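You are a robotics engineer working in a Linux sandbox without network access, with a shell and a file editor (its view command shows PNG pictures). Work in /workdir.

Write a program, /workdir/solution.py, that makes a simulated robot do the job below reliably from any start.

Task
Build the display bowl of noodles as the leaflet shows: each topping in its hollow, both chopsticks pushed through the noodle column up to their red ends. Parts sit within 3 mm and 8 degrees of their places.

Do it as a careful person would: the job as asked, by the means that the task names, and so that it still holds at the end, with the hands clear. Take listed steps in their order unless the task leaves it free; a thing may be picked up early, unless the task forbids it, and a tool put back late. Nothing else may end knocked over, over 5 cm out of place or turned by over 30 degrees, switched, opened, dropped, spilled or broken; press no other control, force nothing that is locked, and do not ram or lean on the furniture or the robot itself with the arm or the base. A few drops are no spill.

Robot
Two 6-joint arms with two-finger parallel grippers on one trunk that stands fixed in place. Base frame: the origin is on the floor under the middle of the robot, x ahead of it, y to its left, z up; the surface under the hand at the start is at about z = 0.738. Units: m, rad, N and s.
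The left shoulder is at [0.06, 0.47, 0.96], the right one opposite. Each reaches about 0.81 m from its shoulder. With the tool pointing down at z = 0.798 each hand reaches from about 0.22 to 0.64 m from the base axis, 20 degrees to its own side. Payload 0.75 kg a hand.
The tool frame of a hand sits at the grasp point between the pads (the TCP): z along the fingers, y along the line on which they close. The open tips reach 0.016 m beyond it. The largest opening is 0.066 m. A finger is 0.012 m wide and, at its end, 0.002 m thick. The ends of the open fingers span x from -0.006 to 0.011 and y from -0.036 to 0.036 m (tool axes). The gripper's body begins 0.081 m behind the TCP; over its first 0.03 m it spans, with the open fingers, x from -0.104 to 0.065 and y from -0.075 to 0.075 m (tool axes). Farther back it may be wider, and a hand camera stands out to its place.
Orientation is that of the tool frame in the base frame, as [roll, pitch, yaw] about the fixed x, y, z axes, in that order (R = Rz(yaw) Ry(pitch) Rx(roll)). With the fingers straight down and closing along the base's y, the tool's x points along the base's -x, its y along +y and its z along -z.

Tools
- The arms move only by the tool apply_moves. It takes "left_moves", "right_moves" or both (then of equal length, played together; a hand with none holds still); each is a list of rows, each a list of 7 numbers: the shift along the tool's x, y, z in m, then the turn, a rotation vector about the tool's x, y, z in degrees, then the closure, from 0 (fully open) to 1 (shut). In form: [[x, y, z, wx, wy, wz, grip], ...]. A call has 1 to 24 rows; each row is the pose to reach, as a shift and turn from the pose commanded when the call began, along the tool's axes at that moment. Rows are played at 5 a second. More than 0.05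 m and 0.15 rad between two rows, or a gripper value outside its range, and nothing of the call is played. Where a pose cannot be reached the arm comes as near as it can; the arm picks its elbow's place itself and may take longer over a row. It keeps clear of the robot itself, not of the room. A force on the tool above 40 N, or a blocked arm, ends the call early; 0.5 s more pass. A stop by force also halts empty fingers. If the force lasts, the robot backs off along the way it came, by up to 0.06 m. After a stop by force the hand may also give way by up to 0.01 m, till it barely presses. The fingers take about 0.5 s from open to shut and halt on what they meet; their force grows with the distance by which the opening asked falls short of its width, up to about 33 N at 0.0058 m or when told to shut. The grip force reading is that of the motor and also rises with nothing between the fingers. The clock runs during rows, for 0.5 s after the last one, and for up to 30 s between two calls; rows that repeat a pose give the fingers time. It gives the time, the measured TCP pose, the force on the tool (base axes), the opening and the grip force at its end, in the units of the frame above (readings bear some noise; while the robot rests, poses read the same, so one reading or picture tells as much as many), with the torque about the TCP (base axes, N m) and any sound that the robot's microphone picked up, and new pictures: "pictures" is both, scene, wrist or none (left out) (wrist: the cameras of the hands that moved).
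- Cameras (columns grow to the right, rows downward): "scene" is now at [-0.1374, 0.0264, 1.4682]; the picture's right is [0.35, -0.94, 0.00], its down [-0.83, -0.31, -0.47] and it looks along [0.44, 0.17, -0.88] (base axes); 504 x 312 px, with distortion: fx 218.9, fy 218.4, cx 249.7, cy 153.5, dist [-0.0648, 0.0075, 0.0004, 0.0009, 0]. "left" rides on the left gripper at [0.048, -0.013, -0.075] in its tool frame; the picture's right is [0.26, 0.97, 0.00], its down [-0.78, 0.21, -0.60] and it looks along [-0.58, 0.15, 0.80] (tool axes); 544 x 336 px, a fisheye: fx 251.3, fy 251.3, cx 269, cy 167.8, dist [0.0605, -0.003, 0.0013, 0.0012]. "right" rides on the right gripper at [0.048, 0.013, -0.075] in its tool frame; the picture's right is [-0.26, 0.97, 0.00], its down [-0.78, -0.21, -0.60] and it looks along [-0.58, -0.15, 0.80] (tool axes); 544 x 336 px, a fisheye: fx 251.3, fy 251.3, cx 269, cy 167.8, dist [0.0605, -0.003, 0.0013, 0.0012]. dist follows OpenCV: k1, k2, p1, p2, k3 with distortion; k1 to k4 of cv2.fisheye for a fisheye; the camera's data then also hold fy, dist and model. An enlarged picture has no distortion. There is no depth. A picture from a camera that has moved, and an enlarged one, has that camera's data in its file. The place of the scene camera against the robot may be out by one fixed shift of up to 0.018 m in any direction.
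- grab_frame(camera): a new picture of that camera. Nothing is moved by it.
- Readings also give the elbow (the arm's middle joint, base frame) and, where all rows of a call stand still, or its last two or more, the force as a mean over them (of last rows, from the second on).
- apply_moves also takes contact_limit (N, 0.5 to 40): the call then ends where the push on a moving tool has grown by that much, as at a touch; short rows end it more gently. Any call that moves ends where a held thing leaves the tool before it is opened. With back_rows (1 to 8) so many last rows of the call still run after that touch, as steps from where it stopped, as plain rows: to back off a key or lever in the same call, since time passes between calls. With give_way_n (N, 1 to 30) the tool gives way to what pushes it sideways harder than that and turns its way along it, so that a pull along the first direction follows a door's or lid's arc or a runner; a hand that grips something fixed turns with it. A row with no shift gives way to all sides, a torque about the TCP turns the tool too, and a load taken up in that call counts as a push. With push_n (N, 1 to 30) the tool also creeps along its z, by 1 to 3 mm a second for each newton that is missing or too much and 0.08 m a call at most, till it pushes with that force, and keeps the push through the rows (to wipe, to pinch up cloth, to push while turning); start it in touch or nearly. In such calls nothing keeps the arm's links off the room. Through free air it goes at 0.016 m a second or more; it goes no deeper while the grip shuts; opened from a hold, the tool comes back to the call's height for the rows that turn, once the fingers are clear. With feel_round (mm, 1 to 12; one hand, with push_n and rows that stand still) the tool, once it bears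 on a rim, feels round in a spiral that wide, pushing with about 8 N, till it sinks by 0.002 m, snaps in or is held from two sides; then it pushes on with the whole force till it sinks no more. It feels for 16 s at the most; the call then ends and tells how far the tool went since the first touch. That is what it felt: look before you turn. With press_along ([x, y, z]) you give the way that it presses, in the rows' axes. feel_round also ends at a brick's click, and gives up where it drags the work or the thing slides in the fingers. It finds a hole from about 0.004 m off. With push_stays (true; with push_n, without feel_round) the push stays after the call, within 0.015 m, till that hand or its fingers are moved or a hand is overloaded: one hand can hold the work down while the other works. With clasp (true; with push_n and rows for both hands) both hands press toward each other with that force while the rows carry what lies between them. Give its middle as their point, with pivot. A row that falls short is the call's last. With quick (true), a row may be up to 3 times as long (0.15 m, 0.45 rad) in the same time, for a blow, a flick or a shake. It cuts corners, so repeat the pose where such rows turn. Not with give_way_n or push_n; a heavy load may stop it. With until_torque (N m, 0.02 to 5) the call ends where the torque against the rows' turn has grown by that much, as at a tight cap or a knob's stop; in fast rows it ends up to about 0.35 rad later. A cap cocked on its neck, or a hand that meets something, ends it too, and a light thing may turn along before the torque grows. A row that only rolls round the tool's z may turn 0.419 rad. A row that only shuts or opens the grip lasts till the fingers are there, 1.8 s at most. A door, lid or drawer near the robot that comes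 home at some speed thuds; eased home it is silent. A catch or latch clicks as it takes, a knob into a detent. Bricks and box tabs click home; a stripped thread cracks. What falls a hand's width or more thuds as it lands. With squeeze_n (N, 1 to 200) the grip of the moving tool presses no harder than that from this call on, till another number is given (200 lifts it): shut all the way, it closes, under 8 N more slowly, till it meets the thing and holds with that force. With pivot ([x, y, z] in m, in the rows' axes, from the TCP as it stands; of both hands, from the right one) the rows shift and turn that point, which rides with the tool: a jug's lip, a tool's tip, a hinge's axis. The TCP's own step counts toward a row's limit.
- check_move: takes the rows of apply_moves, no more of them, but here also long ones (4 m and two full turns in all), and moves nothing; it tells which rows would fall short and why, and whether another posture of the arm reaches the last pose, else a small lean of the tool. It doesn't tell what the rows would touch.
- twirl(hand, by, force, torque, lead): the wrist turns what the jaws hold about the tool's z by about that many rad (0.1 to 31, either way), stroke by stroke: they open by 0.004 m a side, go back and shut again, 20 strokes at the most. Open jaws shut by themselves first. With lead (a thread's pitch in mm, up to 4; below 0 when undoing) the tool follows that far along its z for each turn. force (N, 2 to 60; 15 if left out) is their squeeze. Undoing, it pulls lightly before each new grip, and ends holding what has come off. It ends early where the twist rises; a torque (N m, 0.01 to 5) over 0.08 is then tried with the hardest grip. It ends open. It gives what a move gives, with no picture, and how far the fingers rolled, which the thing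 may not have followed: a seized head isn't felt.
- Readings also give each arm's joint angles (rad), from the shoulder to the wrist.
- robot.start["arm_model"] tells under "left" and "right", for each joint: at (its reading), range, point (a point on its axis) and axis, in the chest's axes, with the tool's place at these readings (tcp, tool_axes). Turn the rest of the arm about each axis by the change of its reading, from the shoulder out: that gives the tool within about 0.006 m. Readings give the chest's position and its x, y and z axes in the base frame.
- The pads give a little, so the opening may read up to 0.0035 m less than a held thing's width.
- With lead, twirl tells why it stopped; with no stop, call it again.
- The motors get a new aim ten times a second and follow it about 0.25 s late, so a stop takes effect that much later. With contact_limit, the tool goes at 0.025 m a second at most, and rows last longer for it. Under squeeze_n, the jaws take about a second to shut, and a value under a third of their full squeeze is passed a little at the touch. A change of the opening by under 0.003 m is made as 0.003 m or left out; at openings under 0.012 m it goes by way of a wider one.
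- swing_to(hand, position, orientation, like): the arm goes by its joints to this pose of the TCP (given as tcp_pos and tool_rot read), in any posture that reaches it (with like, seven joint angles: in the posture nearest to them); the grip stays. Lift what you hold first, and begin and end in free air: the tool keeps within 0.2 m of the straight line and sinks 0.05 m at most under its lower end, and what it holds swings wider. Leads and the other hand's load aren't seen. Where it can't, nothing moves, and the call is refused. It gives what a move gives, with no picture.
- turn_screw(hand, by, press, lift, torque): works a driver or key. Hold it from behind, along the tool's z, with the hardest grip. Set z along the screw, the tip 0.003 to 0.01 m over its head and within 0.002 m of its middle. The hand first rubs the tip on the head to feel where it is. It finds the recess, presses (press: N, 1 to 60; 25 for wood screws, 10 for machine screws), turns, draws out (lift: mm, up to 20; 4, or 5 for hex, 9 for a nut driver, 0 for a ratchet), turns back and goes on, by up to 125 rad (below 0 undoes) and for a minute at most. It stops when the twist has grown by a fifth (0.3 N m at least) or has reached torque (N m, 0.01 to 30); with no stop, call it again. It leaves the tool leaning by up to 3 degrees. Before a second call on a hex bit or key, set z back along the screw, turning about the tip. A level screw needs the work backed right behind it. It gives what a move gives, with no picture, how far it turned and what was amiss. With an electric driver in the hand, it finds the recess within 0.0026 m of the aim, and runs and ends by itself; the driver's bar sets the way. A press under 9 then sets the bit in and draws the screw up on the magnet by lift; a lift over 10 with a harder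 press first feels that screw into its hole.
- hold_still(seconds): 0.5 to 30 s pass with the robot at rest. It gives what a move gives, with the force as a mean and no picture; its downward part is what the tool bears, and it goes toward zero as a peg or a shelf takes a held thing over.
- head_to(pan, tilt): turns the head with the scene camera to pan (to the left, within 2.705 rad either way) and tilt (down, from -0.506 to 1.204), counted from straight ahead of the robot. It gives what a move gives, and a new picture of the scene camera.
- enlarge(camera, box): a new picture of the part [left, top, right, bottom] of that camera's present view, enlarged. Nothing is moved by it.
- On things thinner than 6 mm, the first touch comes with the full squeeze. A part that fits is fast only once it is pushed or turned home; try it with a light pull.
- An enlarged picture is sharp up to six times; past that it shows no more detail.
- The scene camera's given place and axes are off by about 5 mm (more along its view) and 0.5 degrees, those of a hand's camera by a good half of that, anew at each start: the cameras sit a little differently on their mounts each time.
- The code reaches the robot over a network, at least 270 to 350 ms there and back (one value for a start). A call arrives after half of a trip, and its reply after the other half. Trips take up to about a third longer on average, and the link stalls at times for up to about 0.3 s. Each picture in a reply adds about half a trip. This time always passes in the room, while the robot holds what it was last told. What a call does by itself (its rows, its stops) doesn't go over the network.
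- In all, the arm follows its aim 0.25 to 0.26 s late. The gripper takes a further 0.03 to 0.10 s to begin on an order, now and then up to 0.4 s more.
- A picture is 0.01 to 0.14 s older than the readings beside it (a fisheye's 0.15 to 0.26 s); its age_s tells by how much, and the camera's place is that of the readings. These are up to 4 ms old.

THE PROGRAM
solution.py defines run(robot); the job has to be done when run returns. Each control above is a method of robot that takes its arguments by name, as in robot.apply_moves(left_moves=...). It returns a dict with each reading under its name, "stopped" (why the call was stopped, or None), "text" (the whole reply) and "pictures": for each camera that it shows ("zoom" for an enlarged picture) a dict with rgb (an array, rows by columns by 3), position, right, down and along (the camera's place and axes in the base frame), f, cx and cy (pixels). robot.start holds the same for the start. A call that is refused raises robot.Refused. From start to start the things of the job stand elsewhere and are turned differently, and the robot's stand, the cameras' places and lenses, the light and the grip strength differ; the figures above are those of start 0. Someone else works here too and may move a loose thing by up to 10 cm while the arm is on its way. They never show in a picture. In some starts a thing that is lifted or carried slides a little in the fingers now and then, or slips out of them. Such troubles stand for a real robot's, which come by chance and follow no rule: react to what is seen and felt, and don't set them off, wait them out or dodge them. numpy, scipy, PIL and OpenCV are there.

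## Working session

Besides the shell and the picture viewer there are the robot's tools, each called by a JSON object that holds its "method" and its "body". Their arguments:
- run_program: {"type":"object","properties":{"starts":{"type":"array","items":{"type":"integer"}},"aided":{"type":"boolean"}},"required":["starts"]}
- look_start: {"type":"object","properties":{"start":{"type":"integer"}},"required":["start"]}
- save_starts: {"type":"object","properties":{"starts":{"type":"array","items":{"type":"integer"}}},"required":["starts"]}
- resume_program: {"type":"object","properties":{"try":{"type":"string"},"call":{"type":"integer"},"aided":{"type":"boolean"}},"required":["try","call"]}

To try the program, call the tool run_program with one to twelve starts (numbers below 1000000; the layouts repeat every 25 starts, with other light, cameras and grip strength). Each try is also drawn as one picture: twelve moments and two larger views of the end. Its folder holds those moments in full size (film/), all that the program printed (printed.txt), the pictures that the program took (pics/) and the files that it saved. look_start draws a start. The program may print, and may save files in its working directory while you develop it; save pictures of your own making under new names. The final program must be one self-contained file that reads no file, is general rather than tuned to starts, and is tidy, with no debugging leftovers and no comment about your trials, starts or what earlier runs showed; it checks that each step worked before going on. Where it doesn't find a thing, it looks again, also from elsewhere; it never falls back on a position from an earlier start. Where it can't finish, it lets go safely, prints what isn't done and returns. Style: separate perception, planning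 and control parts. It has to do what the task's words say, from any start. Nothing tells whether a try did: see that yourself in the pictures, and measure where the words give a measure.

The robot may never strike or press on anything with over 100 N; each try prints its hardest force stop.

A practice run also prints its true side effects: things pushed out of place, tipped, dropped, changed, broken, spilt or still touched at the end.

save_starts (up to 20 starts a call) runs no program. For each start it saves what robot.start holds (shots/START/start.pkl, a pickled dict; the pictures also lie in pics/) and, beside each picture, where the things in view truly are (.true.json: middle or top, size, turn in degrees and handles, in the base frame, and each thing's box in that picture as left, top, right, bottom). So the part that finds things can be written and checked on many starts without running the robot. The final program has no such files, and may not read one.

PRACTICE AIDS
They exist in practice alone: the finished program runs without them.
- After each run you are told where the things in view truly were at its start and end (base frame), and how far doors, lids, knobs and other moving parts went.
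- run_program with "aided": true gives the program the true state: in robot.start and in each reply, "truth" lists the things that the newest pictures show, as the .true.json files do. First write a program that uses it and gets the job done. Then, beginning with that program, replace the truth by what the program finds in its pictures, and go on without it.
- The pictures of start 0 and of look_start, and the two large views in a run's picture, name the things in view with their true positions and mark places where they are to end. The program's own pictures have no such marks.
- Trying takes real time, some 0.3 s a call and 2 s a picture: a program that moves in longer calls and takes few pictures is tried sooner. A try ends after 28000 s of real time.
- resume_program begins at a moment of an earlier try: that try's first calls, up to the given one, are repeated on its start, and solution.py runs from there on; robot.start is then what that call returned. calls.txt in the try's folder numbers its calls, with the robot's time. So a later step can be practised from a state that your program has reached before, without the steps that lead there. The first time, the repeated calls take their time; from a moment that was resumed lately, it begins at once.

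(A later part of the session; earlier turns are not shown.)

```bash
cd /workdir && ls -la . src exp
```

```text
.:
total 64
drwxr-xr-x  8 agent agent  4096 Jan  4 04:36 .
drwxr-xr-x 22 root  root   4096 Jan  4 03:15 ..
-rwxr-xr-x  1 agent agent   176 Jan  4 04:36 build_exp.sh
drwxr-xr-x  2 agent agent  4096 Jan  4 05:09 exp
-rw-r--r--  1 agent agent   753 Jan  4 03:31 mont.py
drwxr-xr-x  2 agent agent  4096 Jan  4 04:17 pics
drwxr-xr-x 24 agent agent  4096 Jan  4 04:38 runs
drwxr-xr-x 22 agent agent  4096 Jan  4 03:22 shots
-rw-r--r--  1 agent agent 16092 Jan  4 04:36 solution.py
drwxr-xr-x  2 agent agent  4096 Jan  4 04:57 src
drwxr-xr-x  3 agent agent  4096 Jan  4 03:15 start0

exp:
total 68220
drwxr-xr-x 2 agent agent     4096 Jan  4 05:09 .
drwxr-xr-x 8 agent agent     4096 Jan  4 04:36 ..
-rw-r--r-- 1 agent agent    15373 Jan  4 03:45 arm7.pkl
-rw-r--r-- 1 agent agent     1197 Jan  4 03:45 armfit.py
-rw-r--r-- 1 agent agent     4299 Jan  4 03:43 ba.py
-rw-r--r-- 1 agent agent 27728712 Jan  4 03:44 ba7.pkl
-rw-r--r-- 1 agent agent     2066 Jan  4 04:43 bowl10.pkl
-rw-r--r-- 1 agent agent   586254 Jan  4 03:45 bowlmap.png
-rw-r--r-- 1 agent agent     2181 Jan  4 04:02 carve.py
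-rw-r--r-- 1 agent agent      531 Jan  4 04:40 d10.py
-rw-r--r-- 1 agent agent     1797 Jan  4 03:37 e1.py
-rw-r--r-- 1 agent agent     3177 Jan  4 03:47 e2.py
-rw-r--r-- 1 agent agent     3845 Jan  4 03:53 e3.py
-rw-r--r-- 1 agent agent     2623 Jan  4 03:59 e4.py
-rw-r--r-- 1 agent agent     3443 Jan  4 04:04 e5.py
-rw-r--r-- 1 agent agent     1885 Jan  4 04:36 e6.py
-rw-r--r-- 1 agent agent      791 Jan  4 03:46 fr.py
-rw-r--r-- 1 agent agent     1917 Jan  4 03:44 geo.py
-rw-r--r-- 1 agent agent     1791 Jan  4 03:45 geo2.py
-rw-r--r-- 1 agent agent   208666 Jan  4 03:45 holl.pkl
-rw-r--r-- 1 agent agent     2200 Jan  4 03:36 kin0.py
-rw-r--r-- 1 agent agent   193172 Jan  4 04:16 lag.pkl
-rw-r--r-- 1 agent agent     1088 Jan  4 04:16 lag.py
-rw-r--r-- 1 agent agent      605 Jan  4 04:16 lag2.py
-rw-r--r-- 1 agent agent     1308 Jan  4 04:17 lay.py
-rw-r--r-- 1 agent agent      260 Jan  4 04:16 lib.py
-rw-r--r-- 1 agent agent 40852165 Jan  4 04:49 mos.pkl
-rw-r--r-- 1 agent agent      952 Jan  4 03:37 rec.py
-rw-r--r-- 1 agent agent      180 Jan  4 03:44 rim.pkl
-rw-r--r-- 1 agent agent     3033 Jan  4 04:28 s1.py
-rw-r--r-- 1 agent agent     1432 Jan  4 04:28 s2.py
-rw-r--r-- 1 agent agent      611 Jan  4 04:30 s3.py
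-rw-r--r-- 1 agent agent     2216 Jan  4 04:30 s4.py
-rw-r--r-- 1 agent agent     1867 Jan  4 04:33 s5.py
-rw-r--r-- 1 agent agent     1906 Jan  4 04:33 s6.py
-rw-r--r-- 1 agent agent     1630 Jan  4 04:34 s7.py
-rw-r--r-- 1 agent agent    44960 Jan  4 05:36 scenes.pkl
-rw-r--r-- 1 agent agent     2984 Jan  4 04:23 sfit.py
-rw-r--r-- 1 agent agent     1343 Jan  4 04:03 shape.py
-rw-r--r-- 1 agent agent      381 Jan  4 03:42 show.py
-rw-r--r-- 1 agent agent     1087 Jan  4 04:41 t_bowl.py
-rw-r--r-- 1 agent agent      241 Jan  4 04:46 t_f0.py
-rw-r--r-- 1 agent agent      960 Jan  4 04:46 t_f1.py
-rw-r--r-- 1 agent agent      991 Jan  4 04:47 t_k.py
-rw-r--r-- 1 agent agent      788 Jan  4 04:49 t_s0.py
-rw-r--r-- 1 agent agent      697 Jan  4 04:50 t_s1.py
-rw-r--r-- 1 agent agent     1136 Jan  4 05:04 t_s10.py
-rw-r--r-- 1 agent agent      892 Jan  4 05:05 t_s11.py
-rw-r--r-- 1 agent agent      799 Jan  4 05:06 t_s12.py
-rw-r--r-- 1 agent agent      997 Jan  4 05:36 t_s13.py
-rw-r--r-- 1 agent agent      675 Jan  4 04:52 t_s2.py
-rw-r--r-- 1 agent agent      508 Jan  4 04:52 t_s3.py
-rw-r--r-- 1 agent agent     1668 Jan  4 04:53 t_s4.py
-rw-r--r-- 1 agent agent     1658 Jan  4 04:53 t_s5.py
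-rw-r--r-- 1 agent agent     1524 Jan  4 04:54 t_s6.py
-rw-r--r-- 1 agent agent     1013 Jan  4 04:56 t_s7.py
-rw-r--r-- 1 agent agent     2264 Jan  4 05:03 t_s8.py
-rw-r--r-- 1 agent agent     1876 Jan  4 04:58 t_s9.py
-rw-r--r-- 1 agent agent     2333 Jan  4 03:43 vis0.py

src:
total 80
drwxr-xr-x 2 agent agent  4096 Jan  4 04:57 .
drwxr-xr-x 8 agent agent  4096 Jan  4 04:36 ..
-rw-r--r-- 1 agent agent   743 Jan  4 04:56 00_head.py
-rw-r--r-- 1 agent agent  5460 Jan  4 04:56 10_geometry.py
-rw-r--r-- 1 agent agent  1720 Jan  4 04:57 15_shape.py
-rw-r--r-- 1 agent agent  7669 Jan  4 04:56 20_kit.py
-rw-r--r-- 1 agent agent  3297 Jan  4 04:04 25_kinematics.py
-rw-r--r-- 1 agent agent   965 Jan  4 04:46 26_hand.py
-rw-r--r-- 1 agent agent  2065 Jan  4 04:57 28_scene.py
-rw-r--r-- 1 agent agent  6173 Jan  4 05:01 30_view.py
-rw-r--r-- 1 agent agent  6580 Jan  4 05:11 32_edges.py
-rw-r--r-- 1 agent agent  8047 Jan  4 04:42 34_bowl.py
-rw-r--r-- 1 agent agent 10707 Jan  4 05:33 36_table.py
```

```bash
cd /workdir && cat src/00_head.py src/10_geometry.py src/15_shape.py src/20_kit.py
```

```text
"""Builds the display bowl of noodles with a two-armed robot.

The file has these parts: geometry, the kit and the robot as models, perception,
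planning, control, and the job itself. All lengths are in metres and all poses are
4 x 4 matrices in the table frame: the base frame as the head camera sees it, levelled.
"""
import itertools
from dataclasses import dataclass, field
from functools import cached_property, lru_cache

import cv2
import numpy as np
from scipy.optimize import least_squares
from scipy.spatial import ConvexHull
from scipy.spatial.transform import Rotation

MM = 0.001
DEG = np.pi / 180
UP = np.array([0.0, 0.0, 1.0])


class Trouble(Exception):
    """A step did not work out; the text says what was seen or felt."""


# ======================================================================================
# Geometry
# ======================================================================================

def pose_of(position=(0, 0, 0), rotation=None):
    pose = np.eye(4)
    pose[:3, 3] = position
    if rotation is not None:
        pose[:3, :3] = rotation
    return pose


def turn(vector):
    """The rotation matrix of a rotation vector."""
    return cv2.Rodrigues(np.asarray(vector, float))[0]


def turn_vector(rotation):
    return Rotation.from_matrix(rotation[:3, :3]).as_rotvec()


def about(axis, angle):
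    """Rotation matrices about the x (0), y (1) or z (2) axis, for any array of angles."""
    angle = np.asarray(angle, float)
    i, j = (axis + 1) % 3, (axis + 2) % 3
    rotation = np.zeros(angle.shape + (3, 3))
    rotation[..., axis, axis] = 1
    rotation[..., i, i] = rotation[..., j, j] = np.cos(angle)
    rotation[..., j, i] = np.sin(angle)
    rotation[..., i, j] = -np.sin(angle)
    return rotation


def flat_pose(x, y, z, yaw):
    return pose_of((x, y, z), about(2, yaw))


def yaw_of(pose):
    return np.arctan2(pose[1, 0], pose[0, 0])


def tilt_of(pose):
    return np.arccos(np.clip(pose[2, 2], -1, 1))


def wrap(angle, period=2 * np.pi):
    return (angle + period / 2) % period - period / 2


def inverse(pose):
    out = np.zeros_like(pose)
    out[..., :3, :3] = np.swapaxes(pose[..., :3, :3], -1, -2)
    out[..., :3, 3] = -np.einsum('...ij,...j->...i', out[..., :3, :3], pose[..., :3, 3])
    out[..., 3, 3] = 1
    return out


def moved(pose, points):
    return np.asarray(points) @ pose[:3, :3].T + pose[:3, 3]


def shifted(pose, shift):
    out = pose.copy()
    out[..., :3, 3] += shift
    return out


def step_pose(step):
    """The pose of a step given as shift and rotation vector."""
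    return pose_of(step[:3], turn(step[3:]))


def step_between(start, end):
    """The step from one pose to another, along the first one's axes."""
    change = inverse(start) @ end
    return np.r_[change[:3, 3], turn_vector(change)]


def blend(start, end, share):
    return start @ step_pose(step_between(start, end) * share)


def length(vectors):
    return np.linalg.norm(vectors, axis=-1)


def unit(vectors):
    return vectors / np.maximum(length(vectors), 1e-12)[..., None]


def heading(angle):
    return np.stack([np.cos(angle), np.sin(angle), np.zeros_like(angle)], -1)


class Hull:
    """A convex solid with its face planes and its edges."""

    def __init__(self, corners):
        hull = ConvexHull(corners)
        self.corners = np.asarray(corners, float)[hull.vertices]
        planes = hull.equations
        same = np.abs(planes[:, None] - planes[None]).max(-1) < 1e-6
        face = same.argmax(1)
        self.planes = planes[np.unique(face)]
        self.edges = []
        for index, (triangle, others) in enumerate(zip(hull.simplices, hull.neighbors)):
            for corner, other in enumerate(others):
                if other > index and face[other] != face[index]:
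                    a, b = hull.points[np.delete(triangle, corner)]
                    self.edges.append((a, b, planes[index, :3], planes[other, :3]))
        self.middle = self.corners.mean(0)
        self.radius = length(self.corners - self.middle).max()

    @cached_property
    def skeleton(self):
        """Points along the edges."""
        gap = max(2.5 * MM, self.radius / 10)
        inner = [np.linspace(a, b, int(length(b - a) / gap) + 2)[1:-1] for a, b, _, _ in self.edges]
        return np.vstack([self.corners] + inner)

    def distance(self, points):
        """Signed distance to the faces; a little short of the truth off the corners."""
        return (points @ self.planes[:, :3].T + self.planes[:, 3]).max(-1)

    def hides(self, eye, points, margin=0.0):
        """Whether the solid, grown by the margin, lies between the eye and the points."""
        start = self.planes[:, :3] @ eye + self.planes[:, 3] - margin
        slope = (points - eye) @ self.planes[:, :3].T
        with np.errstate(divide='ignore', invalid='ignore'):
            cross = -start / slope
        enter = np.where(slope < 0, cross, 0).max(-1)
        leave = np.where(slope >= 0, cross, 1).min(-1)
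        return np.maximum(enter, 0) < np.minimum(leave, 1)


def box_corners(low, high):
    return np.array(list(itertools.product(*zip(low, high))), float)


def box(low, high):
    """A box between two corners given in millimetres."""
    return Hull(box_corners(low, high) * MM)


def ring(radius, sides=16, phase=0.0):
    return radius * heading(np.arange(sides) * 2 * np.pi / sides + phase)[:, :2]


def rectangle(along, across):
    return np.array([[1, 1], [-1, 1], [-1, -1], [1, -1]]) * [along / 2, across / 2]


def outward(outline):
    """The outward normals of the sides of an anticlockwise outline."""
    side = np.roll(outline, -1, 0) - outline
    return unit(np.c_[side[:, 1], -side[:, 0]])


def grown(outline, by):
    """An outline with each side moved outward."""
    after = outward(outline)
    before = np.roll(after, 1, 0)
    return outline + by * (before + after) / (1 + (before * after).sum(1))[:, None]


def at_height(outline, z):
    return np.c_[outline, np.full(len(outline), z)]


def loft(outline, levels):
    """A solid from an outline and (height, inset) pairs, all in millimetres."""
    return Hull(np.vstack([at_height(grown(outline, -inset), z) for z, inset in levels]) * MM)


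class Shape:
    """What a thing looks like: convex solids, and lines that are drawn on it.

    Each mark is a chain of points in millimetres with the normal of the face it lies on.
    Edges inside the outline show only on solids with flat-shaded faces.
    """

    def __init__(self, solids, marks=(), flat=False):
        self.solids = solids
        edges = [(*edge, flat and edge[2] @ edge[3] < 0.8) for solid in solids for edge in solid.edges]
        for chain, normal in marks:
            edges += [(a * MM, b * MM, normal, normal, True) for a, b in zip(chain, chain[1:])]
        self.ends = np.array([edge[:2] for edge in edges])
        self.normals = np.array([edge[2:4] for edge in edges], float)
        self.sharp = np.array([edge[4] for edge in edges])
        self.corners = np.vstack([solid.corners for solid in solids] or [self.ends[:, 0]])
        self.middle = (self.corners.min(0) + self.corners.max(0)) / 2
        self.radius = length(self.corners - self.middle).max()

    @cached_property
    def filling(self):
        """Some points that are spread through the solids."""
        low, high = self.corners.min(0), self.corners.max(0)
        points = np.random.default_rng(0).uniform(low, high, (3000, 3))
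        return points[np.min([solid.distance(points) for solid in self.solids], 0) < -1 * MM][:60]

    def lines(self, eye):
        """The ends of the lines that face an eye."""
        facing = np.einsum('efk,ek->ef', self.normals, eye - self.ends[:, 0]) > 0
        return self.ends[np.where(self.sharp, facing.any(1), facing[:, 0] != facing[:, 1])]


def loop(outline, z):
    """A closed mark on a level face."""
    return at_height(np.vstack([outline, outline[:1]]), z), UP


# ======================================================================================
# The kit as a model (sizes in millimetres; each part's origin is the middle of its foot)
# ======================================================================================

def sixteen_sides(radius):
    return ring(radius, 16, np.pi / 16)


def egg_outline(half_length, half_width):
    angle = np.arange(20) * np.pi / 10
    return np.c_[half_length * np.cos(angle), half_width * np.sin(angle) * (1 - 0.2 * np.cos(angle))]


def cut_square(side, cut):
    quarter = np.array([[side / 2, side / 2 - cut], [side / 2 - cut, side / 2]])
    return np.vstack([quarter @ about(2, k * np.pi / 2)[:2, :2].T for k in range(4)])


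def bevelled(outline, height, bevel, inset):
    return loft(outline, [(0, 0), (height - bevel, 0), (height, inset)])


def spiral(radius, pitch, width, z, until):
    angle = np.arange(-50, until, 12) * DEG
    middle = radius - pitch * angle / (2 * np.pi)
    return [(at_height((middle + side)[:, None] * heading(angle)[:, :2], z), UP) for side in (width / 2, -width / 2)]


def square_rod(sections):
    """A rod along x from (x, side) pairs."""
    return Hull(np.vstack([np.c_[np.full(4, x), rectangle(side, side)] for x, side in sections]) * MM)


@dataclass(eq=False)
class Kind:
    """A kind of part.

    turns: in how many equal turns about z it fills its place. looks: in how many it
    looks the same. grips: the directions across which it can be held. grip_at: where
    along x and z the fingertips take it. rest: its origin's height over the table.
    """
    name: str
    count: int
    outline: np.ndarray
    shape: Shape
    turns: int
    looks: int
    grips: tuple
    grip_at: tuple = (0.0, 8.5 * MM)
    rest: float = 0.0

    @property
    def height(self):
        return self.shape.corners[:, 2].max()

    @property
    def radius(self):
        return length(self.outline).max() * MM

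    def width(self, direction):
        return np.ptp(self.outline @ heading(direction)[:2]) * MM


def topping(name, count, outline, top, marks, turns, looks, grips, **more):
    return Kind(name, count, outline, Shape([bevelled(outline, *top)], marks), turns, looks, grips, **more)


ALL_FLATS = tuple(np.arange(8) * np.pi / 8)
SQUARE_FLATS = (0.0, np.pi / 2)
ACROSS = (np.pi / 2,)
HOLE_HEIGHTS = (101.0, 116.0)
RECESS_FLOOR = 9.6 * MM

FISH = topping('fish cake', 2, sixteen_sides(15), (15.6, 1.1, 1.1), spiral(8.89, 4.49, 2.25, 15.6, 480),
               16, 1, ALL_FLATS)
BAMBOO = topping('bamboo shoot', 2, rectangle(40, 15), (16.6, 2.0, 1.5), [], 2, 2, SQUARE_FLATS)
EGG = topping('egg half', 2, egg_outline(25, 18), (17.6, 1.0, 0.9),
              [loop(egg_outline(23.9, 16.75), 17.6)] + [loop(ring(r, 32) - [4.47, 0], 17.6) for r in (11.73, 7.65)],
              1, 1, ACROSS, grip_at=(-3.9 * MM, 9.0 * MM))
PORK = topping('pork slice', 3, sixteen_sides(25), (15.6, 1.1, 1.1),
               [loop(ring(22.37, 48), 15.6)] + spiral(19.29, 9.7, 3.0, 15.6, 560), 16, 1, ALL_FLATS)
ONION = topping('spring onion', 1, cut_square(32, 3.6), (14.6, 2.4, 1.6), [], 4, 4, SQUARE_FLATS)
BUTTER = topping('butter cube', 1, rectangle(16, 16), (15.6, 1.6, 1.5), [], 4, 4, SQUARE_FLATS,
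                 grip_at=(0.0, 9.5 * MM))
CORN = Kind('sweetcorn', 1, sixteen_sides(21), Shape(
    [loft(sixteen_sides(21), [(0, 0), (14.55, 0)])],
    [loop(sixteen_sides(21), 14.55), loop(rectangle(17.66, 17.66), 14.55)]), 4, 4, ALL_FLATS)
MUSHROOM = Kind('mushroom', 1, sixteen_sides(18), Shape(
    [loft(sixteen_sides(18), [(0, 0), (13.5, 0), (17.1, 2.1), (20, 6)])],
    [loop(ring(1, 12) * np.tile([11.36, 2.77], 6)[:, None], 20)]), 16, 2, ALL_FLATS)
SEAWEED = Kind('seaweed sheet', 2, rectangle(42, 4), Shape(
    [bevelled(rectangle(42, 4), 68, 1.5, 0.85)], flat=True), 2, 2, ACROSS, (0.0, 48 * MM), 4 * MM)
COLUMN = Kind('noodle column', 1, rectangle(36, 24), Shape(
    [Hull(np.vstack([at_height(rectangle(36, across), z) for z, across in ((0, 24), (122.7, 24), (131, 12.4))]) * MM)],
    [(np.c_[np.full(5, 18 * end), loop(rectangle(6.5, 6.5) + [0, z], 0)[0][:, :2]], np.array([end, 0.0, 0.0]))
     for end in (1, -1) for z in HOLE_HEIGHTS], flat=True), 2, 2, SQUARE_FLATS, (0.0, 108 * MM))
CHOPSTICK = Kind('chopstick', 2, rectangle(200, 8) + [20, 0], Shape(
    [square_rod([(0, 8), (120, 8)]), square_rod([(0, 5.5), (-50, 5.5), (-80, 3)])], flat=True),
    1, 1, ACROSS, (45 * MM, -2.5 * MM), 22 * MM)


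def leaflet_shape():
    """A board that leans back, with a bowl printed in each of its panels."""
    lean = about(1, 32 * DEG)
    bowls = [(103, 47, 50, 38), (-100, 43, 35, 35), (52, 126, 36, 28), (-50, 128, 38, 30), (-145, 129, 39, 31)]
    bowls += [(y, 219, 40, 31) for y in (156, 54, -49, -153)]
    chains = [ring(1, 24) * [wide, high] + [y, z] for y, z, wide, high in bowls] + [rectangle(425, 303) + [0, 151]]
    marks = [(np.roll(loop(chain, 0)[0], 1, 1) @ lean.T, -lean[:, 0]) for chain in chains]
    board = box_corners((1, -212, 0), (5, 212, 303)) @ lean.T
    return Shape([Hull(np.vstack([board, board * [1, 1, 0]]) * MM)], marks)


def fixture(name, along, across, shape, looks):
    return Kind(name, 1, rectangle(along, across), shape, looks, looks, ())


RACK = fixture('seaweed rack', 150, 40, Shape([box((-75, -20, 0), (75, 20, 16.5))], flat=True), 2)
REST = fixture('chopstick rest', 145, 90, Shape(
    [box((-72, -45, 0), (73, 45, 4)), box((-47, -45, 4), (-37, 45, 18)), box((63, -45, 4), (73, 45, 18))], flat=True), 1)
LEAFLET = fixture('leaflet', 10, 425, leaflet_shape(), 1)

TOPPINGS = (FISH, BAMBOO, EGG, PORK, CORN, ONION, MUSHROOM, BUTTER)
KINDS = TOPPINGS + (SEAWEED, COLUMN, CHOPSTICK)

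BOWL_RADIUS = 135 * MM
NOODLE_RADIUS = 119 * MM
RIM_HEIGHT = 13.7 * MM
SURFACE_HEIGHT = 71.3 * MM


@dataclass(eq=False)
class Hollow:
    """A place in the bowl, whose origin is the middle of the noodles' surface."""
    kind: Kind
    mouth: np.ndarray
    depth: float
    play: float

    @property
    def outline(self):
        return moved(self.mouth, at_height(grown(self.kind.outline, self.play), 0) * MM)[:, :2] / MM


def hollow(kind, x, y, yaw, depth=5.0, play=0.5):
    return Hollow(kind, flat_pose(x * MM, y * MM, 0, yaw * DEG), depth * MM, play)


HOLLOWS = [
    hollow(FISH, -26.15, -28.27, 6.2, play=0.6), hollow(FISH, 20.0, -30.3, 6.2, play=0.6),
    hollow(BAMBOO, -22.1, 58.2, 90), hollow(BAMBOO, 8.0, 58.2, 90),
    hollow(EGG, 49.45, -70.97, 124.9), hollow(EGG, 80.55, -31.15, 159.1),
    hollow(PORK, -87.15, 5.96, 176.0, play=0.93), hollow(PORK, -67.0, -56.22, -140.0, play=0.93),
    hollow(PORK, -9.35, -86.94, -96.1, play=0.93),
    hollow(CORN, 85.55, 25.91, 16.85, play=0.84), hollow(ONION, 52.3, 62.3, 50),
    hollow(MUSHROOM, -65.4, 61.02, 5.3, play=0.7),
    hollow(SEAWEED, 27.6, 96.6, -16.1, depth=14), hollow(SEAWEED, -27.6, 96.6, 16.1, depth=14),
    hollow(COLUMN, -0.05, 7.9, 0, depth=18)]
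BOWL = Shape([], [loop(each.outline, 0) for each in HOLLOWS])

RIM_GRIP_RADIUS = 131 * MM


def bowl_solids():
    """The bowl up to the noodles' surface, and its rim in pieces."""
    foot, top = -SURFACE_HEIGHT / MM, RIM_HEIGHT / MM
    profile = ((66, foot), (98, foot + 20), (120, foot + 46), (131, 0))
    solids = [Hull(np.vstack([at_height(ring(radius, 32), z) for radius, z in profile]) * MM)]
    wall = [ring(radius, 24) for radius in (121, 132, 128, 136)]
    for k in range(24):
        solids.append(Hull(np.vstack([at_height(each[[k - 1, k]], z) for each, z in zip(wall, (0, 0, top, top))]) * MM))
    return solids


BOWL_SOLIDS = bowl_solids()

STEPS = ((FISH, BAMBOO), (EGG, PORK), (CORN, ONION, MUSHROOM), (BUTTER,), (SEAWEED,), (COLUMN,), (CHOPSTICK,))
```

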